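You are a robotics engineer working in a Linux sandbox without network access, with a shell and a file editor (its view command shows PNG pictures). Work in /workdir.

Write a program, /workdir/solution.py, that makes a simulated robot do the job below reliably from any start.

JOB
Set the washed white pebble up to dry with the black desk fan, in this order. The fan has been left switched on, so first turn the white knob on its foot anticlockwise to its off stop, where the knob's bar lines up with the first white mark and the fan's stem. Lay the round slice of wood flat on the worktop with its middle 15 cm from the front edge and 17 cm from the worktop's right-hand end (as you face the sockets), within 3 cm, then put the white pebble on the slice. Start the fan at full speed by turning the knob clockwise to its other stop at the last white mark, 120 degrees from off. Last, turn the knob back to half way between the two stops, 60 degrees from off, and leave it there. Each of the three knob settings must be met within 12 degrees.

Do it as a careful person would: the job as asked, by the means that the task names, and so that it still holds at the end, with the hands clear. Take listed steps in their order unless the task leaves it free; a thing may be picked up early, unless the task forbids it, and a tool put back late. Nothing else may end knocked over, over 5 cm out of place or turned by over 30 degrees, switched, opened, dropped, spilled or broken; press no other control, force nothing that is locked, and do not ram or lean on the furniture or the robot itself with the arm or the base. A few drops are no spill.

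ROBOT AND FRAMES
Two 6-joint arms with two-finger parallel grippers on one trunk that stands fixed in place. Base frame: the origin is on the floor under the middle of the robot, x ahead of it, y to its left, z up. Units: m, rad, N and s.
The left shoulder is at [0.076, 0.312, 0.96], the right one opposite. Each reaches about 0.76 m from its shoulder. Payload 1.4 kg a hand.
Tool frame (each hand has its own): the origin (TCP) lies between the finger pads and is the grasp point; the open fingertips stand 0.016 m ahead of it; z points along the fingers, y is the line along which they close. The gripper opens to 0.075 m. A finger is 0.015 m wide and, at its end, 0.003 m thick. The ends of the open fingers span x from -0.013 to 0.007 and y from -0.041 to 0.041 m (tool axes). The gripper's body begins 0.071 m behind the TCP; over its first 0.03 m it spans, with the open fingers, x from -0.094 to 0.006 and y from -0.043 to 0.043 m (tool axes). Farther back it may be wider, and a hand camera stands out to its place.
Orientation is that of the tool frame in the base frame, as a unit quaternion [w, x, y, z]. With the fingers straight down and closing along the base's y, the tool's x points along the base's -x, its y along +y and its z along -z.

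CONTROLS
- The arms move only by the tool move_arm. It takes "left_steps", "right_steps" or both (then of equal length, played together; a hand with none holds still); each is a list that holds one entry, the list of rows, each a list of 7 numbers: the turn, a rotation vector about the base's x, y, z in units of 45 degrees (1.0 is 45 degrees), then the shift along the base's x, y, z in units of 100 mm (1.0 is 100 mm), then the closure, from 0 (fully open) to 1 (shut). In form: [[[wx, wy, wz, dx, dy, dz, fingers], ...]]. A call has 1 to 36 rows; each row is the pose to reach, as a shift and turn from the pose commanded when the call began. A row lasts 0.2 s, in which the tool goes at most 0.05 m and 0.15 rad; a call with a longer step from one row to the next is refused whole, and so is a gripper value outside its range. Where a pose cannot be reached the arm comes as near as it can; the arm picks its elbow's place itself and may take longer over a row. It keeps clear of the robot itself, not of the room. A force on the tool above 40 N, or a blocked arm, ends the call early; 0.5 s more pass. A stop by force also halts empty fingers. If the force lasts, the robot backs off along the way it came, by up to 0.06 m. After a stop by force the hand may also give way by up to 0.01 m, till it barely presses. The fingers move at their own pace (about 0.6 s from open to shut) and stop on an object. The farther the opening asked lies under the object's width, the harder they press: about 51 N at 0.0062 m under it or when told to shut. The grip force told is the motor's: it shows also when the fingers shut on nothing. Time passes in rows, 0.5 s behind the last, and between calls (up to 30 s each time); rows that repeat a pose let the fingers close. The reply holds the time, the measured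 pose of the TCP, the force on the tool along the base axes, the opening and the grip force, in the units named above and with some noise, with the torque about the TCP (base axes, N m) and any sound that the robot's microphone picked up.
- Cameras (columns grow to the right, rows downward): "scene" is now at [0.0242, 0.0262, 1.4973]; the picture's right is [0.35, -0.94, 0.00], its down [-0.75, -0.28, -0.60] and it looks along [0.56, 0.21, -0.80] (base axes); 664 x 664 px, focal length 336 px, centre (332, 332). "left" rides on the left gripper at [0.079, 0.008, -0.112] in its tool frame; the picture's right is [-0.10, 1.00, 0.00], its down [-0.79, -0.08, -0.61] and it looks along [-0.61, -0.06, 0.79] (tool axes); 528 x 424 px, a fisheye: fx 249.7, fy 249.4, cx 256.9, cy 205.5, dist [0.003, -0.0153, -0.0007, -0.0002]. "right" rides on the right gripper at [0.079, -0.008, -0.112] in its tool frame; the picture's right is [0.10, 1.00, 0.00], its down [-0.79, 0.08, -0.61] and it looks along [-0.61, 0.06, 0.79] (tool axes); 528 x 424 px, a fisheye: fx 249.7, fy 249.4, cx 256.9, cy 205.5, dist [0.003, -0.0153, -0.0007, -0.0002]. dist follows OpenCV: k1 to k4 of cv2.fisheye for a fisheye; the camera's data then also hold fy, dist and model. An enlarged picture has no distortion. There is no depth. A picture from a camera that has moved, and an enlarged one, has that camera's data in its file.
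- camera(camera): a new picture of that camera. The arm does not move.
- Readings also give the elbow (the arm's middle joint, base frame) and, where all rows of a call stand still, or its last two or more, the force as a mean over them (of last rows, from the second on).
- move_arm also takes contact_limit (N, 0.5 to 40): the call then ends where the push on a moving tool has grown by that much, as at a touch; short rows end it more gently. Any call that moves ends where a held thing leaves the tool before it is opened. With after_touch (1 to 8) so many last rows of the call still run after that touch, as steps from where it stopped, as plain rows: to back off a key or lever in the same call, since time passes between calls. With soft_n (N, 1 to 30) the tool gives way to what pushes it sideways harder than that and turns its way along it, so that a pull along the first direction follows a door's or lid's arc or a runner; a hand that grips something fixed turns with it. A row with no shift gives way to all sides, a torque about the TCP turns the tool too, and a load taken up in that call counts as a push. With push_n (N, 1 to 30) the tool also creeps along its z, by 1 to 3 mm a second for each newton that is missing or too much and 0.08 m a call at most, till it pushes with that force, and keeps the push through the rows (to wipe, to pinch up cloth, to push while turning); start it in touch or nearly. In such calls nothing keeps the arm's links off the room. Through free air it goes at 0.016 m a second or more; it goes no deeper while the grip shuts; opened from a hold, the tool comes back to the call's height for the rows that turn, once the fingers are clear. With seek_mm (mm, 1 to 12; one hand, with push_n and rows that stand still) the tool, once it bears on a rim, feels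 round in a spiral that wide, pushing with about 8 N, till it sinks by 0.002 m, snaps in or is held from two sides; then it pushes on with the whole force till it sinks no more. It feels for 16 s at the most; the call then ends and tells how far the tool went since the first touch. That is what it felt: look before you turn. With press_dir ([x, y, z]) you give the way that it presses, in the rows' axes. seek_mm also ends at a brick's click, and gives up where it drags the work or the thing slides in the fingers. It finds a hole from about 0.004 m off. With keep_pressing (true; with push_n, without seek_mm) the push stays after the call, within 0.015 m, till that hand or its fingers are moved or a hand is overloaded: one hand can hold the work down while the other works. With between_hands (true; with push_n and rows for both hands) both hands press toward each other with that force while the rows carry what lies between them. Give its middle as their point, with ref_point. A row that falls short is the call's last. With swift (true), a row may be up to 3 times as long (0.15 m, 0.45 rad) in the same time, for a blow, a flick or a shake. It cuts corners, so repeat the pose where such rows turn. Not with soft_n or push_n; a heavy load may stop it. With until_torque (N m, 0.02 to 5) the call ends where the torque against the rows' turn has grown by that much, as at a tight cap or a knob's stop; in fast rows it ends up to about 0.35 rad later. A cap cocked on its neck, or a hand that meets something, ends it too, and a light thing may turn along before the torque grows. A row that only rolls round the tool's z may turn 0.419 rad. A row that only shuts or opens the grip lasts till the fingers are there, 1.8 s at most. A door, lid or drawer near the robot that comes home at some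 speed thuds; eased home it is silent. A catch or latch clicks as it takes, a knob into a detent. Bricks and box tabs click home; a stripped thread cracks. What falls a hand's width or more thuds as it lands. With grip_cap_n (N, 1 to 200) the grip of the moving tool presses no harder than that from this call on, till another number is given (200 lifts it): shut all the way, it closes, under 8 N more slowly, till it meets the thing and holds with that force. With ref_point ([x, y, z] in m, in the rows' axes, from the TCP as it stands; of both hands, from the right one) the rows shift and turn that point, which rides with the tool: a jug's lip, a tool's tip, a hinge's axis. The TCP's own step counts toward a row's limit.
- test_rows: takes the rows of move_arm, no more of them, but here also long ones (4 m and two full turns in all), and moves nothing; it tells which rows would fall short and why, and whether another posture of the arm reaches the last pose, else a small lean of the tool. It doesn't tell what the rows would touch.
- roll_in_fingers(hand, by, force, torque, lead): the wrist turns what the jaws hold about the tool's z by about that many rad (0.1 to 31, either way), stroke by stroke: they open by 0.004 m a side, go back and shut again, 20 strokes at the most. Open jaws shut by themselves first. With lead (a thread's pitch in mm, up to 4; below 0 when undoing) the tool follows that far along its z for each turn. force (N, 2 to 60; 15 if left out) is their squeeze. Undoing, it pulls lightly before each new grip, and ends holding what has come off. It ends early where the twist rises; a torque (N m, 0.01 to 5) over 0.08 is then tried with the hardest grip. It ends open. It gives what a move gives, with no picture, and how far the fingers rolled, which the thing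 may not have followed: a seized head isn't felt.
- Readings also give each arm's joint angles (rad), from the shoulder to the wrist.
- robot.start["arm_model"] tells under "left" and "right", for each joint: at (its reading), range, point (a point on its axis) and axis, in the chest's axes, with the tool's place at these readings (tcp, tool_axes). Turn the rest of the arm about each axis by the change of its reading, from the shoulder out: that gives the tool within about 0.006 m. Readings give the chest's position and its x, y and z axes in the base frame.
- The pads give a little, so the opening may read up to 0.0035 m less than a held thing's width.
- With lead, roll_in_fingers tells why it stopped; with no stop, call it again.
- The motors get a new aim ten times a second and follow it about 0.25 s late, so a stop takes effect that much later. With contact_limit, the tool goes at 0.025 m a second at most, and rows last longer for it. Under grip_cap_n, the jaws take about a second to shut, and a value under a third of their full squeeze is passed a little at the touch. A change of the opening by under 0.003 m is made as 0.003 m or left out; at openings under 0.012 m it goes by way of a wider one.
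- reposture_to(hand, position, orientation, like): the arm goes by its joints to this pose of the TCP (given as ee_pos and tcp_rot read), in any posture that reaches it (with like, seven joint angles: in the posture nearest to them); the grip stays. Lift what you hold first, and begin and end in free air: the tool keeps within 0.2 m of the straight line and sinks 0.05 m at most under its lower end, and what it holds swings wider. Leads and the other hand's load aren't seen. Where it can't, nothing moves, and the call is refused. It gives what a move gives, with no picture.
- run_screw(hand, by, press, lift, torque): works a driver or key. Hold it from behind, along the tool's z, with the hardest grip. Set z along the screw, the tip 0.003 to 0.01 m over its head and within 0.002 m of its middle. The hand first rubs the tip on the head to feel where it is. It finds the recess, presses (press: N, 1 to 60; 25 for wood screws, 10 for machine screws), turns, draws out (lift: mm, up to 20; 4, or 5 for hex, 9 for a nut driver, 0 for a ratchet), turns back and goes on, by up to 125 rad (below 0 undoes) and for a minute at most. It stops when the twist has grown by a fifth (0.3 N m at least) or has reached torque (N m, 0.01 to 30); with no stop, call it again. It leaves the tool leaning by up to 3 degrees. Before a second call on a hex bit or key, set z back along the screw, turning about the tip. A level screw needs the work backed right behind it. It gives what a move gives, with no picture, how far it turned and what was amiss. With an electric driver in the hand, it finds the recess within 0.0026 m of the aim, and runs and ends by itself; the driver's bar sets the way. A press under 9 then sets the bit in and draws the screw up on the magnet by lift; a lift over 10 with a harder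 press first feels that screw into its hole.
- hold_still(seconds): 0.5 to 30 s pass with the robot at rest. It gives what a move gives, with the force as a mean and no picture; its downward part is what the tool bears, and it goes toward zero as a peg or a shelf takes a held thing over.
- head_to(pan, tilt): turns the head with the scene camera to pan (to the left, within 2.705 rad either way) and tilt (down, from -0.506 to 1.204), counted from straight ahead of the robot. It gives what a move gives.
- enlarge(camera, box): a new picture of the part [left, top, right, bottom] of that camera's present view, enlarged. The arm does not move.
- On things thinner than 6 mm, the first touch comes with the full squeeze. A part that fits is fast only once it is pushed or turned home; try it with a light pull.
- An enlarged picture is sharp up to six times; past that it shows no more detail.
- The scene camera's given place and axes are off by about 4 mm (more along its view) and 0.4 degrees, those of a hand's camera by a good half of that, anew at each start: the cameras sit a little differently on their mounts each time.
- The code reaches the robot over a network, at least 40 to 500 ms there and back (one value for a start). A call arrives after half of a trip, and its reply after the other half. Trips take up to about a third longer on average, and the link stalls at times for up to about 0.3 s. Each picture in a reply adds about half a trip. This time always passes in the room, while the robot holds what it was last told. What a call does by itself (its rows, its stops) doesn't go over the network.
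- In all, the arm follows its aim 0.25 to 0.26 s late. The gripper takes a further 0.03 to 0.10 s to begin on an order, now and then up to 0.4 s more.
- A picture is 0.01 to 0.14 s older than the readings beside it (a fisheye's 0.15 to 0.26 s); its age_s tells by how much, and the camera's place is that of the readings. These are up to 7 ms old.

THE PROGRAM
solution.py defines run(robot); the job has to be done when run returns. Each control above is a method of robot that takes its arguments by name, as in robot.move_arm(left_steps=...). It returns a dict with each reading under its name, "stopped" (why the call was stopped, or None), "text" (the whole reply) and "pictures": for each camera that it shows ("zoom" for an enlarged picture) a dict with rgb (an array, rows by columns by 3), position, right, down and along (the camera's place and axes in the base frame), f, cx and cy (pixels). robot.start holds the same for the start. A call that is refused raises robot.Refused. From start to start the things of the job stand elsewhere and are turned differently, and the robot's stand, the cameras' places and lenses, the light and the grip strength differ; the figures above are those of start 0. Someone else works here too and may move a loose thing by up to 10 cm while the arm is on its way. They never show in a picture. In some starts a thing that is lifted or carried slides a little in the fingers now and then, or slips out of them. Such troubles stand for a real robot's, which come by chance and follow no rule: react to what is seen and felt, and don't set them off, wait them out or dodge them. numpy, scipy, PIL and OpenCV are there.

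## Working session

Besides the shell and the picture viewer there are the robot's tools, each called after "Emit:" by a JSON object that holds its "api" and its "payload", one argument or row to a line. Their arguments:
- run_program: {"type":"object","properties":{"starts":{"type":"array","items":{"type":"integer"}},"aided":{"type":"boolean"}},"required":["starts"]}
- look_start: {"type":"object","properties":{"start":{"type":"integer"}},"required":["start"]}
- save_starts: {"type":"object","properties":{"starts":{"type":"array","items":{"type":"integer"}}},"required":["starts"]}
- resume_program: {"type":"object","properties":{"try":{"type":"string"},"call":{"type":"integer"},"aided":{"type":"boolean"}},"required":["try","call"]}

Start 0 reads:
clock: 0.0
left_ee_pos: [0.2378, 0.4615, 1.0341]
left_tcp_rot: [0.004, -0.002, 1.0, 0.0]
left_contact_force: [0.2, -0.4, -0.7]
left_torque: [-0.03, 0.03, 0.01]
left_finger_gap: 0.075
left_grip_force: 0.1
left_joint angles: [-0.632, 0.024, 0.0, 1.585, 1.529, 1.567, -0.627]
left_elbow: [0.081, 0.3159, 1.2238]
right_ee_pos: [0.3969, -0.2967, 0.8841]
right_tcp_rot: [0.0, -0.004, 1.0, 0.005]
right_contact_force: [-0.1, 0.9, 0.1]
right_torque: [0.01, -0.05, 0.0]
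right_finger_gap: 0.075
right_grip_force: 0.1
right_joint angles: [0.005, 0.468, 0.0, 1.628, 1.045, 1.56, -0.003]
right_elbow: [0.199, -0.2992, 1.1958]
chest position: [0.0001, 0.0, 0.9602]
chest axes: [[1.0, 0.0, 0.0], [0.0, 1.0, 0.0], [0.0, 0.0, 1.0]]
head pan, tilt: [0.358, 0.923]
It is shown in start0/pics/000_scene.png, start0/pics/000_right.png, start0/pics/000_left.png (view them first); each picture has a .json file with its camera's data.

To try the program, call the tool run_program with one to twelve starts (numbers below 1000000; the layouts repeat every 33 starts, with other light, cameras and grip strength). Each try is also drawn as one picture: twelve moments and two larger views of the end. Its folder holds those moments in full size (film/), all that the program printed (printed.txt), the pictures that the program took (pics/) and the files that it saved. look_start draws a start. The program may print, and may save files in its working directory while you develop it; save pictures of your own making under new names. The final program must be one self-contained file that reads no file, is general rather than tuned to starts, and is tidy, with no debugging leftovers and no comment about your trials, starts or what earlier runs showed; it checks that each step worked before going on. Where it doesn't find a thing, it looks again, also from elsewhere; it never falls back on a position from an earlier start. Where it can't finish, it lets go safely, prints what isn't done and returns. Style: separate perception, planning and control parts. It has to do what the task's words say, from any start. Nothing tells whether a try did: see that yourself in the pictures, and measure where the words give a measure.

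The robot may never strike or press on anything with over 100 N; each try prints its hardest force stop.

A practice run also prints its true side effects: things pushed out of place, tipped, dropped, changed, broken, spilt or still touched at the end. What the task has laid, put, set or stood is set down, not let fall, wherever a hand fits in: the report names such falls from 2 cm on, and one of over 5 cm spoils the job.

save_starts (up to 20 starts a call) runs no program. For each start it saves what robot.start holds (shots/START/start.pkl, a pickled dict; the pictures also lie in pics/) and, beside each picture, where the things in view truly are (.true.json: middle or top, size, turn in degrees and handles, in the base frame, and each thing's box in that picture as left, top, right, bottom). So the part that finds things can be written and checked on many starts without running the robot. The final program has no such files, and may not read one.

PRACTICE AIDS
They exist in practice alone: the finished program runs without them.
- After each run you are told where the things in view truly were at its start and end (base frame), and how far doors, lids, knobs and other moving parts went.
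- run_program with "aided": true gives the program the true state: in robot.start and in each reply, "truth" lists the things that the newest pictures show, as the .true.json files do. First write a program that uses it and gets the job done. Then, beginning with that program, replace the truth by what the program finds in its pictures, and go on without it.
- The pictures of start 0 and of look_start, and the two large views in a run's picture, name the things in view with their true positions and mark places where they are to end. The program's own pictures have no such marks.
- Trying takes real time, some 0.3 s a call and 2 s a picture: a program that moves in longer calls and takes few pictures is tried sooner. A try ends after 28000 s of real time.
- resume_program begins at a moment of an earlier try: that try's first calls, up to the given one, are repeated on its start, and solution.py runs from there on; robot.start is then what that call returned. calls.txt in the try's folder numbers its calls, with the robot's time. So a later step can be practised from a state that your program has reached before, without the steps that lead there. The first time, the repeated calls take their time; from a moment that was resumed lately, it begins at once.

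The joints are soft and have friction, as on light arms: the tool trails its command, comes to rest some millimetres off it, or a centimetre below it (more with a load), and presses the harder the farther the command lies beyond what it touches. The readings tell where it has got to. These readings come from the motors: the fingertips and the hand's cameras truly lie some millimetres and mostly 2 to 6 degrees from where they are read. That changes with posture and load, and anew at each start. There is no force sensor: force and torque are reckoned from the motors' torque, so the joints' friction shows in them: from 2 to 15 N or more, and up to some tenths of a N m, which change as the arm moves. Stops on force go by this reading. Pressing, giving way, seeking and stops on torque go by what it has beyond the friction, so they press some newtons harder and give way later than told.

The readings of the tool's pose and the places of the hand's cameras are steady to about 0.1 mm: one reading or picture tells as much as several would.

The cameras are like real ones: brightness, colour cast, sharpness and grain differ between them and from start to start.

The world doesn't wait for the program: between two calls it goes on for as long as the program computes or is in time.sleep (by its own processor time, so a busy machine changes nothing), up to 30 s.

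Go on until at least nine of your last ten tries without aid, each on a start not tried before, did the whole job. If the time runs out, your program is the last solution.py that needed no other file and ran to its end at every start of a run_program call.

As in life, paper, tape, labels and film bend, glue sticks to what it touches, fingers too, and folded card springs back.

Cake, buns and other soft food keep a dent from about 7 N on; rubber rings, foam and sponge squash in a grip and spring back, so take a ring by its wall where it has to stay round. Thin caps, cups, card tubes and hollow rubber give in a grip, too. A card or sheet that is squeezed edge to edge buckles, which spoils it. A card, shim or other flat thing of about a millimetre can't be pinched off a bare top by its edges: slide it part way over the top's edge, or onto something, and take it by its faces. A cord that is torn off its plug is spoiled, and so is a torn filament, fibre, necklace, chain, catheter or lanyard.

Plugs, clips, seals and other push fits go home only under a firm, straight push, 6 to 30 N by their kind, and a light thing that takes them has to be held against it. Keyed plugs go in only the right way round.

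```bash
cd /workdir; ls -laR . | head -50; cat start0/pics/*.json; nproc; free -g; python3 -c "import cv2, scipy, numpy; print(cv2.__version__, scipy.__version__, numpy.__version__)"; python3 --version; pip list 2>/dev/null
```

```text
.:
total 16
drwxr-xr-x  4 agent agent 4096 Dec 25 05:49 .
drwxr-xr-x 22 root  root  4096 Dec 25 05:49 ..
drwxr-xr-x  2 agent agent 4096 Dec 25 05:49 pics
drwxr-xr-x  3 agent agent 4096 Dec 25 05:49 start0

./pics:
total 8
drwxr-xr-x 2 agent agent 4096 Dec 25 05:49 .
drwxr-xr-x 4 agent agent 4096 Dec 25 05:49 ..

./start0:
total 12
drwxr-xr-x 3 agent agent 4096 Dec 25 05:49 .
drwxr-xr-x 4 agent agent 4096 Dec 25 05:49 ..
drwxr-xr-x 2 agent agent 4096 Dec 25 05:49 pics

./start0/pics:
total 1268
drwxr-xr-x 2 agent agent   4096 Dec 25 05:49 .
drwxr-xr-x 3 agent agent   4096 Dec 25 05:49 ..
-rw-r--r-- 1 agent agent    274 Jan  1  1970 000_left.json
-rw-r--r-- 1 agent agent 264357 Jan  1  1970 000_left.png
-rw-r--r-- 1 agent agent    276 Jan  1  1970 000_right.json
-rw-r--r-- 1 agent agent 263746 Jan  1  1970 000_right.png
-rw-r--r-- 1 agent agent    198 Jan  1  1970 000_scene.json
-rw-r--r-- 1 agent agent 741527 Jan  1  1970 000_scene.png
{"position": [0.1567, 0.4686, 1.1465], "right": [0.0929, 0.9957, 0.0011], "down": [0.7835, -0.0739, 0.617], "along": [0.6144, -0.0566, -0.787], "f": 249.7, "cx": 256.9, "cy": 205.5, "fy": 249.4, "dist": [0.003, -0.0153, -0.0007, -0.0002], "model": "fisheye", "age_s": 0.244}{"position": [0.3172, -0.3067, 0.9956], "right": [-0.1056, 0.9944, 0.0111], "down": [0.7869, 0.0767, 0.6123], "along": [0.6079, 0.0734, -0.7906], "f": 249.7, "cx": 256.9, "cy": 205.5, "fy": 249.4, "dist": [0.003, -0.0153, -0.0007, -0.0002], "model": "fisheye", "age_s": 0.186}{"position": [0.0242, 0.0262, 1.4973], "right": [0.3496, -0.9369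, 0.0], "down": [-0.7475, -0.2789, -0.6029], "along": [0.5648, 0.2108, -0.7978], "f": 336.4, "cx": 332.0, "cy": 332.0, "age_s": 0.015}2
               total        used        free      shared  buff/cache   available
Mem:               3           0           3           0           0           3
Swap:              0           0           0
4.12.0 1.16.1 2.3.5
Python 3.13.15
```

View /workdir/start0/pics/000_scene.png

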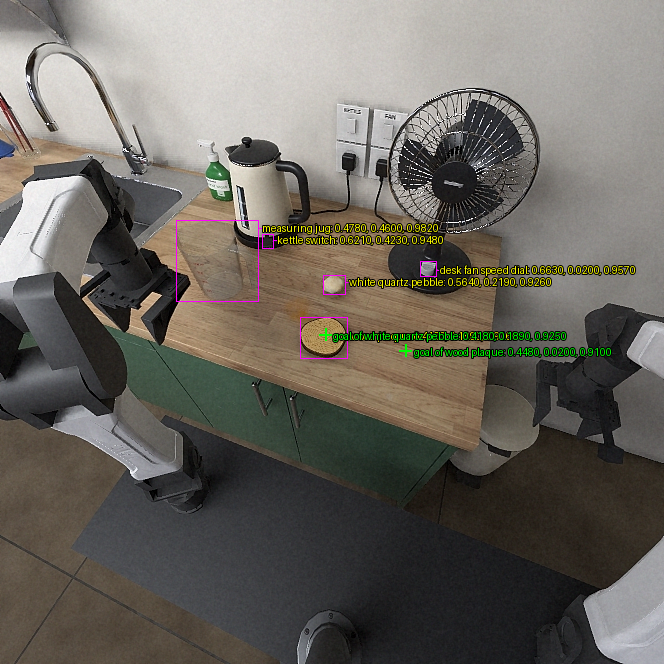

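View /workdir/start0/pics/000_right.png

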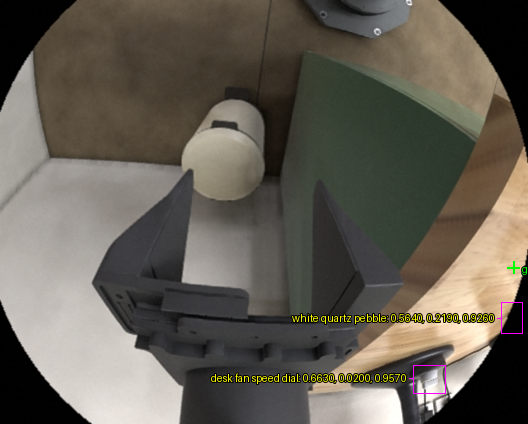

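View /workdir/start0/pics/000_left.png

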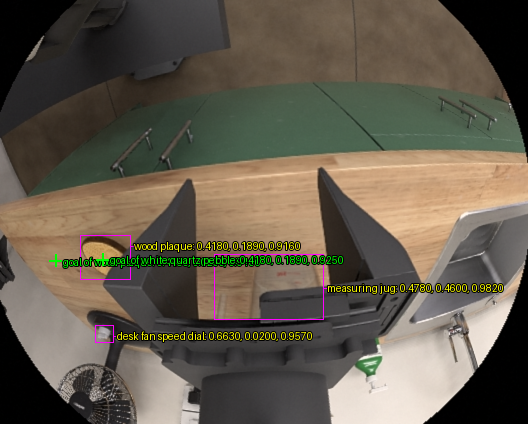

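Emit:
{"api": "save_starts", "payload": {
  "starts": [0,1,2,3,4,5,6,7,8,9,10,11,12,13,14,15,16,17,18,19]
}}

```text
shots/0: start.pkl, pics/000_scene.true.json, pics/000_right.true.json, pics/000_left.true.json
shots/1: start.pkl, pics/000_scene.true.json, pics/000_right.true.json, pics/000_left.true.json
shots/2: start.pkl, pics/000_scene.true.json, pics/000_right.true.json, pics/000_left.true.json
shots/3: start.pkl, pics/000_scene.true.json, pics/000_right.true.json, pics/000_left.true.json
shots/4: start.pkl, pics/000_scene.true.json, pics/000_right.true.json, pics/000_left.true.json
shots/5: start.pkl, pics/000_scene.true.json, pics/000_right.true.json, pics/000_left.true.json
shots/6: start.pkl, pics/000_scene.true.json, pics/000_right.true.json, pics/000_left.true.json
shots/7: start.pkl, pics/000_scene.true.json, pics/000_right.true.json, pics/000_left.true.json
shots/8: start.pkl, pics/000_scene.true.json, pics/000_right.true.json, pics/000_left.true.json
shots/9: start.pkl, pics/000_scene.true.json, pics/000_right.true.json, pics/000_left.true.json
shots/10: start.pkl, pics/000_scene.true.json, pics/000_right.true.json, pics/000_left.true.json
shots/11: start.pkl, pics/000_scene.true.json, pics/000_right.true.json, pics/000_left.true.json
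shots/12: start.pkl, pics/000_scene.true.json, pics/000_right.true.json, pics/000_left.true.json
shots/13: start.pkl, pics/000_scene.true.json, pics/000_right.true.json, pics/000_left.true.json
shots/14: start.pkl, pics/000_scene.true.json, pics/000_right.true.json, pics/000_left.true.json
shots/15: start.pkl, pics/000_scene.true.json, pics/000_right.true.json, pics/000_left.true.json
shots/16: start.pkl, pics/000_scene.true.json, pics/000_right.true.json, pics/000_left.true.json
shots/17: start.pkl, pics/000_scene.true.json, pics/000_right.true.json, pics/000_left.true.json
shots/18: start.pkl, pics/000_scene.true.json, pics/000_right.true.json, pics/000_left.true.json
shots/19: start.pkl, pics/000_scene.true.json, pics/000_right.true.json, pics/000_left.true.json
```

```bash
cd /workdir; ls -R shots/0; cat shots/0/pics/000_scene.true.json; echo; python3 -c "
import pickle,pprint
s=pickle.load(open('shots/0/start.pkl','rb'))
for k,v in s.items():
    if k=='pictures':
        for c,p in v.items(): print(c,{a:(b.shape if a=='rgb' else b) for a,b in p.items()})
    else: print(k,':',v)
"
```

```text
shots/0:
pics
start.pkl

shots/0/pics:
000_left.json
000_left.png
000_left.true.json
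000_right.json
000_right.png
000_right.true.json
000_scene.json
000_scene.png
000_scene.true.json
{"time_s": 0.0, "things": [{"name": "desk fan speed dial", "centre": [0.663, 0.02, 0.957], "handles": [[0.663, 0.02, 0.956]], "moves": "turns", "axis": [0.0, 0.0, -1.0], "pivot": [0.663, 0.02, 0.946], "now": 85.0, "shut_open": [0.0, 120.0], "box": [420, 261, 436, 276]}, {"name": "wood plaque", "centre": [0.418, 0.189, 0.916], "size": [0.1, 0.1, 0.012], "yaw": 130.0, "tilt": 0, "foot_top_z": [0.91, 0.922], "box": [300, 317, 347, 358]}, {"name": "spot before the fan", "top": [0.448, 0.02, 0.91], "size": [0.2, 0.2], "yaw": 0.0}, {"name": "white quartz pebble", "centre": [0.564, 0.219, 0.926], "size": [0.053, 0.051, 0.033], "yaw": 96.0, "tilt": 0, "foot_top_z": [0.91, 0.943], "box": [323, 275, 345, 294]}, {"name": "measuring jug", "centre": [0.478, 0.46, 0.982], "size": [0.173, 0.12, 0.145], "yaw": -90.0, "tilt": 0, "foot_top_z": [0.91, 1.055], "handles": [[0.478, 0.38, 0.99]], "box": [176, 220, 258, 301]}, {"name": "kettle switch", "centre": [0.621, 0.423, 0.948], "handles": [[0.617, 0.42, 0.952]], "moves": "turns", "axis": [0.5, -0.87, 0.0], "pivot": [0.655, 0.442, 0.948], "now": 0.0, "shut_open": [0.0, 14.0], "box": [262, 234, 273, 248]}]}
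stopped : None
text : clock: 0.0
left_ee_pos: [0.2378, 0.4615, 1.0341]
left_tcp_rot: [0.004, -0.002, 1.0, 0.0]
left_contact_force: [0.2, -0.4, -0.7]
left_torque: [-0.03, 0.03, 0.01]
left_finger_gap: 0.075
left_grip_force: 0.1
left_joint angles: [-0.632, 0.024, 0.0, 1.585, 1.529, 1.567, -0.627]
left_elbow: [0.081, 0.3159, 1.2238]
right_ee_pos: [0.3969, -0.2967, 0.8841]
right_tcp_rot: [0.0, -0.004, 1.0, 0.005]
right_contact_force: [-0.1, 0.9, 0.1]
right_torque: [0.01, -0.05, 0.0]
right_finger_gap: 0.075
right_grip_force: 0.1
right_joint angles: [0.005, 0.468, 0.0, 1.628, 1.045, 1.56, -0.003]
right_elbow: [0.199, -0.2992, 1.1958]
chest position: [0.0001, 0.0, 0.9602]
chest axes: [[1.0, 0.0, 0.0], [0.0, 1.0, 0.0], [0.0, 0.0, 1.0]]
head pan, tilt: [0.358, 0.923]
clock : 0.0
left_ee_pos : [0.2378, 0.4615, 1.0341]
left_tcp_rot : [0.004, -0.002, 1.0, 0.0]
left_contact_force : [0.2, -0.4, -0.7]
left_torque : [-0.03, 0.03, 0.01]
left_finger_gap : 0.075
left_grip_force : 0.1
left_joint angles : [-0.632, 0.024, 0.0, 1.585, 1.529, 1.567, -0.627]
left_elbow : [0.081, 0.3159, 1.2238]
right_ee_pos : [0.3969, -0.2967, 0.8841]
right_tcp_rot : [0.0, -0.004, 1.0, 0.005]
right_contact_force : [-0.1, 0.9, 0.1]
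right_torque : [0.01, -0.05, 0.0]
right_finger_gap : 0.075
right_grip_force : 0.1
right_joint angles : [0.005, 0.468, 0.0, 1.628, 1.045, 1.56, -0.003]
right_elbow : [0.199, -0.2992, 1.1958]
chest position : [0.0001, 0.0, 0.9602]
chest axes : [[1.0, 0.0, 0.0], [0.0, 1.0, 0.0], [0.0, 0.0, 1.0]]
head pan, tilt : [0.358, 0.923]
scene {'position': array([0.0242, 0.0262, 1.4973]), 'right': array([ 0.3496, -0.9369,  0.    ]), 'down': array([-0.7475, -0.2789, -0.6029]), 'along': array([ 0.5648,  0.2108, -0.7978]), 'f': 336.4, 'cx': 332.0, 'cy': 332.0, 'age_s': 0.015, 'rgb': (664, 664, 3)}
right {'position': array([ 0.3172, -0.3067,  0.9956]), 'right': array([-0.1056,  0.9944,  0.0111]), 'down': array([0.7869, 0.0767, 0.6123]), 'along': array([ 0.6079,  0.0734, -0.7906]), 'f': 249.7, 'cx': 256.9, 'cy': 205.5, 'fy': 249.4, 'dist': array([ 0.003 , -0.0153, -0.0007, -0.0002]), 'model': 'fisheye', 'age_s': 0.186, 'rgb': (424, 528, 3)}
left {'position': array([0.1567, 0.4686, 1.1465]), 'right': array([0.0929, 0.9957, 0.0011]), 'down': array([ 0.7835, -0.0739,  0.617 ]), 'along': array([ 0.6144, -0.0566, -0.787 ]), 'f': 249.7, 'cx': 256.9, 'cy': 205.5, 'fy': 249.4, 'dist': array([ 0.003 , -0.0153, -0.0007, -0.0002]), 'model': 'fisheye', 'age_s': 0.244, 'rgb': (424, 528, 3)}
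arm_model : {'left': {'at': [-0.63163, 0.02391, 0.0, 1.58406, 1.52856, 1.56713, -0.62727], 'range': [[-2.58309, 3.01942], [-1.53589, 2.05949], [0.0, 0.0], [0.03491, 3.05433], [-1.53589, 1.53589], [0.03491, 3.10669], [-2.05949, 2.05949]], 'point': [[0.06, 0.3, -0.0409], [0.0762, 0.3118, 0.0], [0.0762, 0.3118, 0.0], [0.0812, 0.3155, 0.2639], [0.2806, 0.4614, 0.3148], [0.3128, 0.485, 0.241], [0.2811, 0.4616, 0.2055]], 'axis': [[0.0, 0.0, -1.0], [-0.5905, 0.8071, 0.0], [0.0, 0.0, 0.0], [-0.5905, 0.8071, 0.0], [-0.5905, 0.8071, 0.0], [0.807, 0.5905, 0.005], [-0.0062, 0.0, 1.0]], 'slides': [False, False, False, False, False, False, False], 'tcp': [0.238, 0.4615, 0.0742], 'tool_axes': [[-1.0, -0.0044, -0.0062], [-0.0044, 1.0, 0.0], [0.0062, 0.0, -1.0]]}, 'right': {'at': [0.00471, 0.4681, 0.0, 1.62909, 1.0451, 1.56032, -0.00332], 'range': [[-2.58309, 3.01942], [-1.53589, 2.05949], [0.0, 0.0], [0.03491, 3.05433], [-1.53589, 1.53589], [0.03491, 3.10669], [-2.05949, 2.05949]], 'point': [[0.06, -0.3, -0.0409], [0.08, -0.2999, 0.0], [0.08, -0.2999, 0.0], [0.1991, -0.2993, 0.2356], [0.4411, -0.2982, 0.1644], [0.4806, -0.298, 0.0904], [0.441, -0.2978, 0.0551]], 'axis': [[0.0, 0.0, 1.0], [-0.0047, 1.0, 0.0], [0.0, 0.0, 0.0], [-0.0047, 1.0, 0.0], [-0.0047, 1.0, 0.0], [-1.0, -0.0047, 0.0006], [-0.0007, 0.0104, -0.9999]], 'slides': [False, False, False, False, False, False, False], 'tcp': [0.3969, -0.2968, -0.0759], 'tool_axes': [[-1.0, -0.008, 0.0006], [-0.008, 0.9999, 0.0104], [-0.0007, 0.0104, -0.9999]]}}
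```

Emit:
{"api": "save_starts", "payload": {
  "starts": [20,21,22,23,24,25,26,27,28,29,30,31,32]
}}

```text
shots/20: start.pkl, pics/000_scene.true.json, pics/000_right.true.json, pics/000_left.true.json
shots/21: start.pkl, pics/000_scene.true.json, pics/000_right.true.json, pics/000_left.true.json
shots/22: start.pkl, pics/000_scene.true.json, pics/000_right.true.json, pics/000_left.true.json
shots/23: start.pkl, pics/000_scene.true.json, pics/000_right.true.json, pics/000_left.true.json
shots/24: start.pkl, pics/000_scene.true.json, pics/000_right.true.json, pics/000_left.true.json
shots/25: start.pkl, pics/000_scene.true.json, pics/000_right.true.json, pics/000_left.true.json
shots/26: start.pkl, pics/000_scene.true.json, pics/000_right.true.json, pics/000_left.true.json
shots/27: start.pkl, pics/000_scene.true.json, pics/000_right.true.json, pics/000_left.true.json
shots/28: start.pkl, pics/000_scene.true.json, pics/000_right.true.json, pics/000_left.true.json
shots/29: start.pkl, pics/000_scene.true.json, pics/000_right.true.json, pics/000_left.true.json
shots/30: start.pkl, pics/000_scene.true.json, pics/000_right.true.json, pics/000_left.true.json
shots/31: start.pkl, pics/000_scene.true.json, pics/000_right.true.json, pics/000_left.true.json
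shots/32: start.pkl, pics/000_scene.true.json, pics/000_right.true.json, pics/000_left.true.json
```

```bash
cd /workdir; mkdir -p dev view; cat > dev/summ.py <<'E'
import pickle,json,numpy as np
from PIL import Image, ImageDraw
for i in range(33):
    s=pickle.load(open(f'shots/{i}/start.pkl','rb'))
    t=json.load(open(f'shots/{i}/pics/000_scene.true.json'))['things']
    print('==',i,'L',s['left_ee_pos'],'R',s['right_ee_pos'],s['head pan, tilt'],'chest',s['chest position'], s['pictures']['scene']['f'])
    for o in t:
        print('   ',o['name'],o.get('centre',o.get('top')),o.get('size',''),o.get('yaw',''),o.get('now',''),o.get('tilt',''))
for k in range(0,33,9):
    im=Image.new('RGB',(3*664,3*664))
    for j in range(9):
        if k+j>32: break
        s=pickle.load(open(f'shots/{k+j}/start.pkl','rb'))
        a=Image.fromarray(s['pictures']['scene']['rgb']); ImageDraw.Draw(a).text((5,5),str(k+j),fill=(255,0,0),font_size=30)
        im.paste(a,(664*(j%3),664*(j//3)))
    im.save(f'view/sheet{k//9}.jpg',quality=90)
E
python3 dev/summ.py
```

```text
== 0 L [0.2378, 0.4615, 1.0341] R [0.3969, -0.2967, 0.8841] [0.358, 0.923] chest [0.0001, 0.0, 0.9602] 336.4
    desk fan speed dial [0.663, 0.02, 0.957]   85.0 
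    wood plaque [0.418, 0.189, 0.916] [0.1, 0.1, 0.012] 130.0  0
    spot before the fan [0.448, 0.02, 0.91] [0.2, 0.2] 0.0  
    white quartz pebble [0.564, 0.219, 0.926] [0.053, 0.051, 0.033] 96.0  0
    measuring jug [0.478, 0.46, 0.982] [0.173, 0.12, 0.145] -90.0  0
    kettle switch [0.621, 0.423, 0.948]   0.0 
== 1 L [0.2983, 0.2465, 0.8839] R [0.299, -0.2461, 0.8843] [-0.087, 0.733] chest [-0.0, -0.0, 0.96] 327.9
    desk fan speed dial [0.713, -0.13, 0.957]   85.0 
    wood plaque [0.493, 0.114, 0.916] [0.1, 0.1, 0.012] -169.0  0
    spot before the fan [0.498, -0.13, 0.91] [0.2, 0.2] 0.0  
    white quartz pebble [0.606, 0.086, 0.926] [0.053, 0.051, 0.033] -21.0  0
    measuring jug [0.528, 0.31, 0.982] [0.173, 0.12, 0.145] -90.0  0
    kettle switch [0.671, 0.273, 0.948]   0.0 
    left cupboard door [0.397, 0.311, 0.51]   0.0 
    right cupboard door [0.397, -0.082, 0.51]   0.0 
== 2 L [0.3025, 0.2998, 0.8909] R [0.3, -0.2463, 0.8842] [-0.042, 0.93] chest [-0.0, 0.0, 0.96] 304.5
    desk fan speed dial [0.713, -0.13, 0.957]   85.0 
    wood plaque [0.495, 0.098, 0.916] [0.1, 0.1, 0.012] 77.0  0
    spot before the fan [0.498, -0.13, 0.91] [0.2, 0.2] 0.0  
    white quartz pebble [0.604, 0.095, 0.926] [0.053, 0.051, 0.033] -90.0  0
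    measuring jug [0.528, 0.31, 0.982] [0.173, 0.12, 0.145] -90.0  0
    kettle switch [0.671, 0.273, 0.948]   0.0 
    left cupboard door [0.397, 0.311, 0.51]   0.0 
    right cupboard door [0.397, -0.082, 0.51]   0.0 
== 3 L [0.2394, 0.4645, 1.0351] R [0.3775, -0.41, 0.8855] [-0.197, 0.869] chest [0.0001, 0.0, 0.9601] 314.4
    desk fan speed dial [0.663, -0.18, 0.957]   85.0 
    wood plaque [0.401, 0.078, 0.916] [0.1, 0.1, 0.012] 48.0  0
    spot before the fan [0.448, -0.18, 0.91] [0.2, 0.2] 0.0  
    white quartz pebble [0.553, 0.017, 0.926] [0.053, 0.051, 0.033] -123.0  0
    measuring jug [0.478, 0.26, 0.982] [0.173, 0.12, 0.145] -90.0  0
    desk fan [0.733, -0.18, 1.109] [0.268, 0.22, 0.399] -90.0  0
== 4 L [0.2988, 0.2447, 0.8851] R [0.2964, -0.2473, 0.8843] [0.094, 0.944] chest [0.0001, 0.0001, 0.9601] 252.6
    desk fan speed dial [0.713, -0.13, 0.957]   85.0 
    wood plaque [0.407, 0.062, 0.916] [0.1, 0.1, 0.012] -167.0  0
    spot before the fan [0.498, -0.13, 0.91] [0.2, 0.2] 0.0  
    white quartz pebble [0.592, 0.044, 0.926] [0.053, 0.051, 0.033] -138.0  0
    measuring jug [0.528, 0.31, 0.982] [0.173, 0.12, 0.145] -90.0  0
    kettle switch [0.671, 0.273, 0.948]   0.0 
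    left cupboard door [0.397, 0.311, 0.51]   0.0 
    right cupboard door [0.397, -0.082, 0.51]   0.0 
== 5 L [0.2371, 0.4634, 1.0346] R [0.3978, -0.2963, 0.8847] [0.103, 0.92] chest [-0.0, -0.0, 0.96] 324.9
    desk fan speed dial [0.663, -0.03, 0.957]   85.0 
    wood plaque [0.41, 0.231, 0.916] [0.1, 0.1, 0.012] -77.0  0
    spot before the fan [0.448, -0.03, 0.91] [0.2, 0.2] 0.0  
    white quartz pebble [0.534, 0.178, 0.926] [0.053, 0.051, 0.033] -133.0  0
    measuring jug [0.478, 0.41, 0.982] [0.173, 0.12, 0.145] -90.0  0
    kettle switch [0.621, 0.373, 0.948]   0.0 
    desk fan [0.733, -0.03, 1.109] [0.268, 0.22, 0.399] -90.0  0
== 6 L [0.3001, 0.2461, 0.8855] R [0.2995, -0.2429, 0.8844] [-0.211, 0.855] chest [0.0, 0.0, 0.96] 291.4
    desk fan speed dial [0.713, -0.13, 0.957]   85.0 
    wood plaque [0.517, 0.036, 0.916] [0.1, 0.1, 0.012] -103.0  0
    spot before the fan [0.498, -0.13, 0.91] [0.2, 0.2] 0.0  
    white quartz pebble [0.624, 0.083, 0.926] [0.053, 0.051, 0.033] -77.0  0
    measuring jug [0.528, 0.31, 0.982] [0.173, 0.12, 0.145] -90.0  0
    kettle switch [0.671, 0.273, 0.948]   0.0 
    left cupboard door [0.397, 0.311, 0.51]   0.0 
    right cupboard door [0.397, -0.082, 0.51]   0.0 
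== 7 L [0.3002, 0.2461, 0.8846] R [0.2994, -0.2457, 0.8845] [-0.264, 1.012] chest [-0.0, -0.0, 0.9599] 288.0
    desk fan speed dial [0.713, -0.13, 0.957]   85.0 
    wood plaque [0.465, -0.015, 0.916] [0.1, 0.1, 0.012] -164.0  0
    spot before the fan [0.498, -0.13, 0.91] [0.2, 0.2] 0.0  
    white quartz pebble [0.6, 0.059, 0.926] [0.053, 0.051, 0.033] -161.0  0
    measuring jug [0.528, 0.31, 0.982] [0.173, 0.12, 0.145] -90.0  0
    kettle switch [0.671, 0.273, 0.948]   0.0 
    left cupboard door [0.397, 0.311, 0.51]   0.0 
    right cupboard door [0.397, -0.082, 0.51]   0.0 
== 8 L [0.2992, 0.2442, 0.888] R [0.2992, -0.2442, 0.8873] [-0.272, 0.787] chest [0.0001, 0.0, 0.9599] 311.8
    desk fan speed dial [0.713, -0.13, 0.957]   85.0 
    wood plaque [0.437, 0.042, 0.916] [0.1, 0.1, 0.012] -165.0  0
    spot before the fan [0.498, -0.13, 0.91] [0.2, 0.2] 0.0  
    white quartz pebble [0.585, 0.026, 0.926] [0.053, 0.051, 0.033] 135.0  0
    measuring jug [0.528, 0.31, 0.982] [0.173, 0.12, 0.145] -90.0  0
    kettle switch [0.671, 0.273, 0.948]   0.0 
    left cupboard door [0.397, 0.311, 0.51]   0.0 
    right cupboard door [0.397, -0.082, 0.51]   0.0 
== 9 L [0.2997, 0.2437, 0.8852] R [0.3001, -0.2458, 0.8843] [-0.119, 0.927] chest [0.0, -0.0001, 0.96] 259.3
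    desk fan speed dial [0.713, -0.13, 0.957]   85.0 
    wood plaque [0.488, 0.048, 0.916] [0.1, 0.1, 0.012] 151.0  0
    spot before the fan [0.498, -0.13, 0.91] [0.2, 0.2] 0.0  
    white quartz pebble [0.62, 0.055, 0.926] [0.053, 0.051, 0.033] -171.0  0
    measuring jug [0.528, 0.31, 0.982] [0.173, 0.12, 0.145] -90.0  0
    kettle switch [0.671, 0.273, 0.948]   0.0 
    left cupboard door [0.397, 0.311, 0.51]   0.0 
    right cupboard door [0.397, -0.082, 0.51]   0.0 
== 10 L [0.2432, 0.467, 1.0314] R [0.3985, -0.2978, 0.8858] [0.365, 0.916] chest [0.0, 0.0, 0.96] 281.2
    desk fan speed dial [0.663, -0.03, 0.957]   85.0 
    wood plaque [0.368, 0.223, 0.916] [0.1, 0.1, 0.012] -118.0  0
    spot before the fan [0.448, -0.03, 0.91] [0.2, 0.2] 0.0  
    white quartz pebble [0.566, 0.197, 0.926] [0.053, 0.051, 0.033] -81.0  0
    measuring jug [0.478, 0.41, 0.982] [0.173, 0.12, 0.145] -90.0  0
    kettle switch [0.621, 0.373, 0.948]   0.0 
    desk fan [0.733, -0.03, 1.109] [0.268, 0.22, 0.399] -90.0  0
== 11 L [0.2986, 0.2459, 0.8851] R [0.3003, -0.2459, 0.8845] [-0.091, 0.754] chest [-0.0001, -0.0, 0.9601] 310.1
    desk fan speed dial [0.713, -0.13, 0.957]   85.0 
    wood plaque [0.421, 0.013, 0.916] [0.1, 0.1, 0.012] 15.0  0
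    spot before the fan [0.498, -0.13, 0.91] [0.2, 0.2] 0.0  
    white quartz pebble [0.62, 0.075, 0.926] [0.053, 0.051, 0.033] 34.0  0
    measuring jug [0.528, 0.31, 0.982] [0.173, 0.12, 0.145] -90.0  0
    kettle switch [0.671, 0.273, 0.948]   0.0 
    left cupboard door [0.397, 0.311, 0.51]   0.0 
    right cupboard door [0.397, -0.082, 0.51]   0.0 
== 12 L [0.3002, 0.2456, 0.8843] R [0.299, -0.2452, 0.8843] [-0.278, 0.929] chest [0.0002, 0.0001, 0.96] 263.7
    desk fan speed dial [0.713, -0.13, 0.957]   85.0 
    wood plaque [0.443, -0.041, 0.916] [0.1, 0.1, 0.012] 117.0  0
    spot before the fan [0.498, -0.13, 0.91] [0.2, 0.2] 0.0  
    white quartz pebble [0.602, 0.021, 0.926] [0.053, 0.051, 0.033] 15.0  0
    measuring jug [0.528, 0.31, 0.982] [0.173, 0.12, 0.145] -90.0  0
    kettle switch [0.671, 0.273, 0.948]   0.0 
    left cupboard door [0.397, 0.311, 0.51]   0.0 
    right cupboard door [0.397, -0.082, 0.51]   0.0 
== 13 L [0.2376, 0.4624, 1.0342] R [0.3969, -0.2976, 0.8842] [0.218, 0.869] chest [-0.0, -0.0001, 0.96] 294.6
    desk fan speed dial [0.663, -0.03, 0.957]   85.0 
    wood plaque [0.392, 0.143, 0.916] [0.1, 0.1, 0.012] -42.0  0
    spot before the fan [0.448, -0.03, 0.91] [0.2, 0.2] 0.0  
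    white quartz pebble [0.536, 0.214, 0.926] [0.053, 0.051, 0.033] 164.0  0
    measuring jug [0.478, 0.41, 0.982] [0.173, 0.12, 0.145] -90.0  0
    kettle switch [0.621, 0.373, 0.948]   0.0 
    desk fan [0.733, -0.03, 1.109] [0.268, 0.22, 0.399] -90.0  0
== 14 L [0.2385, 0.4613, 1.034] R [0.3966, -0.2997, 0.8843] [-0.094, 1.025] chest [0.0, 0.0002, 0.9601] 268.9
    desk fan speed dial [0.663, -0.03, 0.957]   85.0 
    wood plaque [0.42, 0.133, 0.916] [0.1, 0.1, 0.012] -20.0  0
    spot before the fan [0.448, -0.03, 0.91] [0.2, 0.2] 0.0  
    white quartz pebble [0.548, 0.131, 0.926] [0.053, 0.051, 0.033] 108.0  0
    measuring jug [0.478, 0.41, 0.982] [0.173, 0.12, 0.145] -90.0  0
    kettle switch [0.621, 0.373, 0.948]   0.0 
    desk fan [0.733, -0.03, 1.109] [0.268, 0.22, 0.399] -90.0  0
== 15 L [0.2377, 0.4612, 1.0341] R [0.3794, -0.4083, 0.8851] [0.049, 1.011] chest [-0.0, 0.0001, 0.9598] 321.7
    desk fan speed dial [0.663, -0.08, 0.957]   85.0 
    wood plaque [0.405, 0.168, 0.916] [0.1, 0.1, 0.012] -160.0  0
    spot before the fan [0.448, -0.08, 0.91] [0.2, 0.2] 0.0  
    white quartz pebble [0.578, 0.119, 0.926] [0.053, 0.051, 0.033] -96.0  0
    measuring jug [0.478, 0.36, 0.982] [0.173, 0.12, 0.145] -90.0  0
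    kettle switch [0.621, 0.323, 0.948]   0.0 
== 16 L [0.2379, 0.4646, 1.0354] R [0.3764, -0.4081, 0.8846] [-0.105, 0.998] chest [-0.0001, 0.0001, 0.96] 326.2
    desk fan speed dial [0.663, -0.08, 0.957]   85.0 
    wood plaque [0.385, 0.144, 0.916] [0.1, 0.1, 0.012] -177.0  0
    spot before the fan [0.448, -0.08, 0.91] [0.2, 0.2] 0.0  
    white quartz pebble [0.541, 0.088, 0.926] [0.053, 0.051, 0.033] 54.0  0
    measuring jug [0.478, 0.36, 0.982] [0.173, 0.12, 0.145] -90.0  0
    kettle switch [0.621, 0.323, 0.948]   0.0 
== 17 L [0.2382, 0.4618, 1.0341] R [0.3963, -0.299, 0.8844] [0.129, 0.845] chest [0.0001, 0.0001, 0.9601] 344.9
    desk fan speed dial [0.663, -0.03, 0.957]   85.0 
    wood plaque [0.495, 0.243, 0.916] [0.1, 0.1, 0.012] -178.0  0
    spot before the fan [0.448, -0.03, 0.91] [0.2, 0.2] 0.0  
    white quartz pebble [0.55, 0.12, 0.926] [0.053, 0.051, 0.033] 1.0  0
    measuring jug [0.478, 0.41, 0.982] [0.173, 0.12, 0.145] -90.0  0
    kettle switch [0.621, 0.373, 0.948]   0.0 
    desk fan [0.733, -0.03, 1.109] [0.268, 0.22, 0.399] -90.0  0
== 18 L [0.3003, 0.2452, 0.885] R [0.3976, -0.3006, 0.8842] [-0.073, 0.777] chest [-0.0001, 0.0, 0.96] 272.8
    desk fan speed dial [0.713, -0.03, 0.957]   85.0 
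    wood plaque [0.445, 0.047, 0.916] [0.1, 0.1, 0.012] 161.0  0
    spot before the fan [0.498, -0.03, 0.91] [0.2, 0.2] 0.0  
    white quartz pebble [0.585, 0.164, 0.926] [0.053, 0.051, 0.033] -153.0  0
    measuring jug [0.528, 0.41, 0.982] [0.173, 0.12, 0.145] -90.0  0
    kettle switch [0.671, 0.373, 0.948]   0.0 
    left cupboard door [0.397, 0.411, 0.51]   0.0 
    right cupboard door [0.397, 0.018, 0.51]   0.0 
== 19 L [0.2381, 0.4617, 1.0342] R [0.3798, -0.4103, 0.8849] [0.218, 0.991] chest [0.0002, 0.0002, 0.96] 314.9
    desk fan speed dial [0.663, -0.08, 0.957]   85.0 
    wood plaque [0.35, 0.187, 0.916] [0.1, 0.1, 0.012] -172.0  0
    spot before the fan [0.448, -0.08, 0.91] [0.2, 0.2] 0.0  
    white quartz pebble [0.543, 0.086, 0.926] [0.053, 0.051, 0.033] 31.0  0
    measuring jug [0.478, 0.36, 0.982] [0.173, 0.12, 0.145] -90.0  0
    kettle switch [0.621, 0.323, 0.948]   0.0 
== 20 L [0.2991, 0.2432, 0.8847] R [0.2993, -0.2447, 0.8845] [0.037, 0.955] chest [0.0, 0.0, 0.9601] 254.5
    desk fan speed dial [0.713, -0.13, 0.957]   85.0 
    wood plaque [0.452, -0.043, 0.916] [0.1, 0.1, 0.012] 56.0  0
    spot before the fan [0.498, -0.13, 0.91] [0.2, 0.2] 0.0  
    white quartz pebble [0.611, 0.073, 0.926] [0.053, 0.051, 0.033] 71.0  0
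    measuring jug [0.528, 0.31, 0.982] [0.173, 0.12, 0.145] -90.0  0
    kettle switch [0.671, 0.273, 0.948]   0.0 
    left cupboard door [0.397, 0.311, 0.51]   0.0 
    right cupboard door [0.397, -0.082, 0.51]   0.0 
== 21 L [0.2998, 0.2442, 0.8847] R [0.3001, -0.2438, 0.8844] [-0.22, 0.949] chest [-0.0001, 0.0, 0.96] 298.8
    desk fan speed dial [0.713, -0.13, 0.957]   85.0 
    wood plaque [0.433, 0.011, 0.916] [0.1, 0.1, 0.012] -71.0  0
    spot before the fan [0.498, -0.13, 0.91] [0.2, 0.2] 0.0  
    white quartz pebble [0.62, 0.081, 0.926] [0.053, 0.051, 0.033] 72.0  0
    measuring jug [0.528, 0.31, 0.982] [0.173, 0.12, 0.145] -90.0  0
    kettle switch [0.671, 0.273, 0.948]   0.0 
    left cupboard door [0.397, 0.311, 0.51]   0.0 
    right cupboard door [0.397, -0.082, 0.51]   0.0 
== 22 L [0.3005, 0.2459, 0.8843] R [0.3001, -0.246, 0.8842] [-0.009, 0.733] chest [-0.0, -0.0001, 0.9601] 320.8
    desk fan speed dial [0.713, -0.13, 0.957]   85.0 
    wood plaque [0.469, 0.023, 0.916] [0.1, 0.1, 0.012] 82.0  0
    spot before the fan [0.498, -0.13, 0.91] [0.2, 0.2] 0.0  
    white quartz pebble [0.589, 0.044, 0.926] [0.053, 0.051, 0.033] 145.0  0
    measuring jug [0.528, 0.31, 0.982] [0.173, 0.12, 0.145] -90.0  0
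    kettle switch [0.671, 0.273, 0.948]   0.0 
    left cupboard door [0.397, 0.311, 0.51]   0.0 
    right cupboard door [0.397, -0.082, 0.51]   0.0 
== 23 L [0.2996, 0.2458, 0.8837] R [0.2964, -0.2452, 0.8845] [-0.017, 0.923] chest [0.0001, 0.0001, 0.96] 279.7
    desk fan speed dial [0.713, -0.13, 0.957]   85.0 
    wood plaque [0.502, 0.082, 0.916] [0.1, 0.1, 0.012] -120.0  0
    spot before the fan [0.498, -0.13, 0.91] [0.2, 0.2] 0.0  
    white quartz pebble [0.619, 0.052, 0.926] [0.053, 0.051, 0.033] 119.0  0
    measuring jug [0.528, 0.31, 0.982] [0.173, 0.12, 0.145] -90.0  0
    kettle switch [0.671, 0.273, 0.948]   0.0 
    left cupboard door [0.397, 0.311, 0.51]   0.0 
    right cupboard door [0.397, -0.082, 0.51]   0.0 
== 24 L [0.2387, 0.4647, 1.0351] R [0.3793, -0.4087, 0.8846] [-0.101, 0.942] chest [0.0001, 0.0002, 0.9598] 324.3
    desk fan speed dial [0.663, -0.08, 0.957]   85.0 
    wood plaque [0.404, 0.073, 0.916] [0.1, 0.1, 0.012] 6.0  0
    spot before the fan [0.448, -0.08, 0.91] [0.2, 0.2] 0.0  
    white quartz pebble [0.545, 0.084, 0.926] [0.053, 0.051, 0.033] -67.0  0
    measuring jug [0.478, 0.36, 0.982] [0.173, 0.12, 0.145] -90.0  0
    kettle switch [0.621, 0.323, 0.948]   0.0 
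== 25 L [0.2395, 0.4624, 1.0343] R [0.3789, -0.4067, 0.885] [-0.246, 1.038] chest [0.0, 0.0, 0.9599] 251.9
    desk fan speed dial [0.663, -0.08, 0.957]   85.0 
    wood plaque [0.378, 0.08, 0.916] [0.1, 0.1, 0.012] -105.0  0
    spot before the fan [0.448, -0.08, 0.91] [0.2, 0.2] 0.0  
    white quartz pebble [0.561, 0.144, 0.926] [0.053, 0.051, 0.033] 56.0  0
    measuring jug [0.478, 0.36, 0.982] [0.173, 0.12, 0.145] -90.0  0
    kettle switch [0.621, 0.323, 0.948]   0.0 
== 26 L [0.2994, 0.2455, 0.8853] R [0.3007, -0.2448, 0.885] [-0.244, 0.876] chest [0.0002, 0.0001, 0.96] 267.3
    desk fan speed dial [0.713, -0.13, 0.957]   85.0 
    wood plaque [0.465, 0.013, 0.916] [0.1, 0.1, 0.012] -11.0  0
    spot before the fan [0.498, -0.13, 0.91] [0.2, 0.2] 0.0  
    white quartz pebble [0.604, 0.063, 0.926] [0.053, 0.051, 0.033] 120.0  0
    measuring jug [0.528, 0.31, 0.982] [0.173, 0.12, 0.145] -90.0  0
    kettle switch [0.671, 0.273, 0.948]   0.0 
    left cupboard door [0.397, 0.311, 0.51]   0.0 
    right cupboard door [0.397, -0.082, 0.51]   0.0 
== 27 L [0.237, 0.4626, 1.034] R [0.3992, -0.3007, 0.8846] [0.304, 1.018] chest [-0.0001, -0.0, 0.96] 274.6
    desk fan speed dial [0.663, -0.03, 0.957]   85.0 
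    wood plaque [0.428, 0.048, 0.916] [0.1, 0.1, 0.012] 165.0  0
    spot before the fan [0.448, -0.03, 0.91] [0.2, 0.2] 0.0  
    white quartz pebble [0.554, 0.188, 0.926] [0.053, 0.051, 0.033] 36.0  0
    measuring jug [0.478, 0.41, 0.982] [0.173, 0.12, 0.145] -90.0  0
    kettle switch [0.621, 0.373, 0.948]   0.0 
    desk fan [0.733, -0.03, 1.109] [0.268, 0.22, 0.399] -90.0  0
== 28 L [0.2369, 0.4639, 1.0346] R [0.3754, -0.4066, 0.8846] [0.199, 0.867] chest [0.0001, -0.0001, 0.9599] 327.0
    desk fan speed dial [0.663, -0.08, 0.957]   85.0 
    wood plaque [0.43, 0.177, 0.916] [0.1, 0.1, 0.012] 99.0  0
    spot before the fan [0.448, -0.08, 0.91] [0.2, 0.2] 0.0  
    white quartz pebble [0.561, 0.116, 0.926] [0.053, 0.051, 0.033] 177.0  0
    measuring jug [0.478, 0.36, 0.982] [0.173, 0.12, 0.145] -90.0  0
    kettle switch [0.621, 0.323, 0.948]   0.0 
== 29 L [0.2375, 0.4633, 1.0344] R [0.3774, -0.4105, 0.8856] [-0.239, 0.768] chest [0.0, -0.0003, 0.9598] 332.0
    desk fan speed dial [0.663, -0.18, 0.957]   85.0 
    wood plaque [0.462, -0.028, 0.916] [0.1, 0.1, 0.012] -102.0  0
    spot before the fan [0.448, -0.18, 0.91] [0.2, 0.2] 0.0  
    white quartz pebble [0.573, -0.027, 0.926] [0.053, 0.051, 0.033] 68.0  0
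    measuring jug [0.478, 0.26, 0.982] [0.173, 0.12, 0.145] -90.0  0
    desk fan [0.733, -0.18, 1.109] [0.268, 0.22, 0.399] -90.0  0
== 30 L [0.2364, 0.4636, 1.0348] R [0.3797, -0.41, 0.8848] [-0.065, 0.831] chest [0.0, 0.0001, 0.96] 268.6
    desk fan speed dial [0.663, -0.08, 0.957]   85.0 
    wood plaque [0.42, 0.186, 0.916] [0.1, 0.1, 0.012] 36.0  0
    spot before the fan [0.448, -0.08, 0.91] [0.2, 0.2] 0.0  
    white quartz pebble [0.537, 0.159, 0.926] [0.053, 0.051, 0.033] -66.0  0
    measuring jug [0.478, 0.36, 0.982] [0.173, 0.12, 0.145] -90.0  0
    kettle switch [0.621, 0.323, 0.948]   0.0 
== 31 L [0.2369, 0.4625, 1.0342] R [0.3975, -0.3011, 0.8843] [0.047, 0.831] chest [-0.0, -0.0, 0.9601] 251.4
    desk fan speed dial [0.663, -0.03, 0.957]   85.0 
    wood plaque [0.427, 0.114, 0.916] [0.1, 0.1, 0.012] 32.0  0
    spot before the fan [0.448, -0.03, 0.91] [0.2, 0.2] 0.0  
    white quartz pebble [0.571, 0.158, 0.926] [0.053, 0.051, 0.033] -114.0  0
    measuring jug [0.478, 0.41, 0.982] [0.173, 0.12, 0.145] -90.0  0
    kettle switch [0.621, 0.373, 0.948]   0.0 
== 32 L [0.2384, 0.4611, 1.0343] R [0.3782, -0.4089, 0.8842] [-0.26, 1.052] chest [-0.0001, 0.0001, 0.96] 273.1
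    desk fan speed dial [0.663, -0.13, 0.957]   85.0 
    wood plaque [0.415, 0.034, 0.916] [0.1, 0.1, 0.012] -108.0  0
    spot before the fan [0.448, -0.13, 0.91] [0.2, 0.2] 0.0  
    white quartz pebble [0.579, 0.052, 0.926] [0.053, 0.051, 0.033] -152.0  0
    measuring jug [0.478, 0.31, 0.982] [0.173, 0.12, 0.145] -90.0  0
    kettle switch [0.621, 0.273, 0.948]   0.0 
```

View /workdir/view/sheet0.jpg

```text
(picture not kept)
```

View /workdir/view/sheet2.jpg

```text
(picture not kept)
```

```bash
cd /workdir; cat > solution.py <<'E'
import numpy as np
def proj(p,X):
    d=np.asarray(X)-p['position']
    return p['cx']+p['f']*d@p['right']/(d@p['along']), p['cy']+p['f']*d@p['down']/(d@p['along'])
def run(robot):
    print([m for m in dir(robot) if not m.startswith('_')])
    T={t['name']:t for t in robot.start['truth']} if isinstance(robot.start['truth'],list) else robot.start['truth']
    print(robot.start['truth'])
    r=robot.head_to(pan=0.0,tilt=0.8)
    print(r['text'], r.keys())
    r=robot.camera(camera='scene')
    print(r['text'], r.keys())
    p=r['pictures']['scene']
    for n,h in (('desk fan speed dial',20),('desk fan speed dial',55),('wood plaque',40),('white quartz pebble',25)):
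        u,v=proj(p,T[n]['centre'])
        r=robot.enlarge(camera='scene',box=[int(u-h),int(v-h),int(u+h),int(v+h)])
        print(r['text'])
        print({k:(v.shape if k=='rgb' else v) for k,v in r['pictures']['zoom'].items()})
    u,v=proj(p,np.array(T['desk fan speed dial']['centre'])+[0.05,0,0.14])
    h=110
    r=robot.enlarge(camera='scene',box=[int(u-h),int(v-h),int(u+h),int(v+h)])
    r=robot.test_rows(right_steps=[[[0,0,0,0,0,1.5,0],[0,-1.0,0,2,2,1.5,0],[0,-1.0,0,6,2,1.5,0]]])
    print(r)
E
```

```text
(no output)
```

Emit:
{"api": "run_program", "payload": {
  "starts": [0],
  "aided": true
}}

```text
start 0: the program ran to its end; ended at 6 s after 8 calls; force stops 0; side effects: none; picture: runs/003_start0/film.png
truly, at the start (base frame, m): desk fan speed dial middle [0.663, 0.02, 0.957], turned to 85.0 degrees (shut 0.0, open 120.0); wood plaque middle [0.418, 0.189, 0.916], turned 130.0 degrees; spot before the fan top [0.448, 0.02, 0.91], turned 0.0 degrees; white quartz pebble middle [0.564, 0.219, 0.926], turned 96.0 degrees; measuring jug middle [0.478, 0.46, 0.982], turned -90.0 degrees; kettle switch middle [0.621, 0.423, 0.948], turned to 0.0 degrees (shut 0.0, open 14.0)
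truly, at the end (base frame, m): desk fan speed dial middle [0.663, 0.02, 0.957], turned to 85.0 degrees (shut 0.0, open 120.0); wood plaque middle [0.418, 0.189, 0.916], turned 130.0 degrees; spot before the fan top [0.448, 0.02, 0.91], turned 0.0 degrees; white quartz pebble middle [0.564, 0.219, 0.926], turned 96.0 degrees; measuring jug middle [0.478, 0.46, 0.982], turned -90.0 degrees; kettle switch middle [0.621, 0.423, 0.948], turned to 0.0 degrees (shut 0.0, open 14.0)
truly, parts that move: desk fan speed dial turns from 0 (shut) to 120 (open) degrees: 85 at the start, 85 to 85 on the way, 85 at the end; kettle switch turns from 0 (shut) to 14 (open) degrees: 0 at the start, 0 to 0 on the way, 0 at the end
, -6.000e-04, -7.158e-01]), 'f': 5383.0, 'cx': 476.0, 'cy': 764.0, 'age_s': 0.027, 'rgb': (664, 664, 3)}
6.04 times; it has an f, cx and cy of its own
{'position': array([ 3.5600e-02, -1.0000e-04,  1.5071e+00]), 'right': array([-9.e-04, -1.e+00,  0.e+00]), 'down': array([-7.158e-01,  6.000e-04, -6.983e-01]), 'along': array([ 6.983e-01, -6.000e-04, -7.158e-01]), 'f': 2030.9, 'cx': 386.3, 'cy': 495.0, 'age_s': 0.019, 'rgb': (664, 664, 3)}
8.30 times; it has an f, cx and cy of its own
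{'position': array([ 3.5600e-02, -1.0000e-04,  1.5071e+00]), 'right': array([-9.e-04, -1.e+00,  0.e+00]), 'down': array([-7.158e-01,  6.000e-04, -6.983e-01]), 'along': array([ 6.983e-01, -6.000e-04, -7.158e-01]), 'f': 2792.4, 'cx': 1103.9, 'cy': -224.1, 'age_s': 0.041, 'rgb': (664, 664, 3)}
13.28 times; it has an f, cx and cy of its own
{'position': array([ 3.5600e-02, -1.0000e-04,  1.5071e+00]), 'right': array([-9.e-04, -1.e+00,  0.e+00]), 'down': array([-7.158e-01,  6.000e-04, -6.983e-01]), 'along': array([ 6.983e-01, -6.000e-04, -7.158e-01]), 'f': 4467.9, 'cx': 1593.6, 'cy': 185.9, 'age_s': 0.026, 'rgb': (664, 664, 3)}
{'stopped': None, 'text': 'right hand would fall short: row 1, 3 (row 1: joint 4 at its end (1 is at the shoulder); short by 0.025 m and 0.0 rad; no clear posture reaches the last pose from here)', 'right hand would fall short': 'row 1, 3 (row 1: joint 4 at its end (1 is at the shoulder); short by 0.025 m and 0.0 rad; no clear posture reaches the last pose from here)', 'truth': [{'name': 'desk fan speed dial', 'centre': [0.663, 0.02, 0.957], 'handles': [[0.663, 0.02, 0.956]], 'moves': 'turns', 'axis': [0.0, 0.0, -1.0], 'pivot': [0.663, 0.02, 0.946], 'now': 85.0, 'shut_open': [0.0, 120.0]}, {'name': 'wood plaque', 'centre': [0.418, 0.189, 0.916], 'size': [0.1, 0.1, 0.012], 'yaw': 130.0, 'tilt': 0, 'foot_top_z': [0.91, 0.922]}, {'name': 'spot before the fan', 'top': [0.448, 0.02, 0.91], 'size': [0.2, 0.2], 'yaw': 0.0}, {'name': 'white quartz pebble', 'centre': [0.564, 0.219, 0.926], 'size': [0.053, 0.051, 0.033], 'yaw': 96.0, 'tilt': 0, 'foot_top_z': [0.91, 0.943]}, {'name': 'measuring jug', 'centre': [0.478, 0.46, 0.982], 'size': [0.173, 0.12, 0.145], 'yaw': -90.0, 'tilt': 0, 'foot_top_z': [0.91, 1.055], 'handles': [[0.478, 0.38, 0.99]]}, {'name': 'kettle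 switch', 'centre': [0.621, 0.423, 0.948], 'handles': [[0.617, 0.42, 0.952]], 'moves': 'turns', 'axis': [0.5, -0.87, 0.0], 'pivot': [0.655, 0.442, 0.948], 'now': 0.0, 'shut_open': [0.0, 14.0]}], 'pictures': {}}
```

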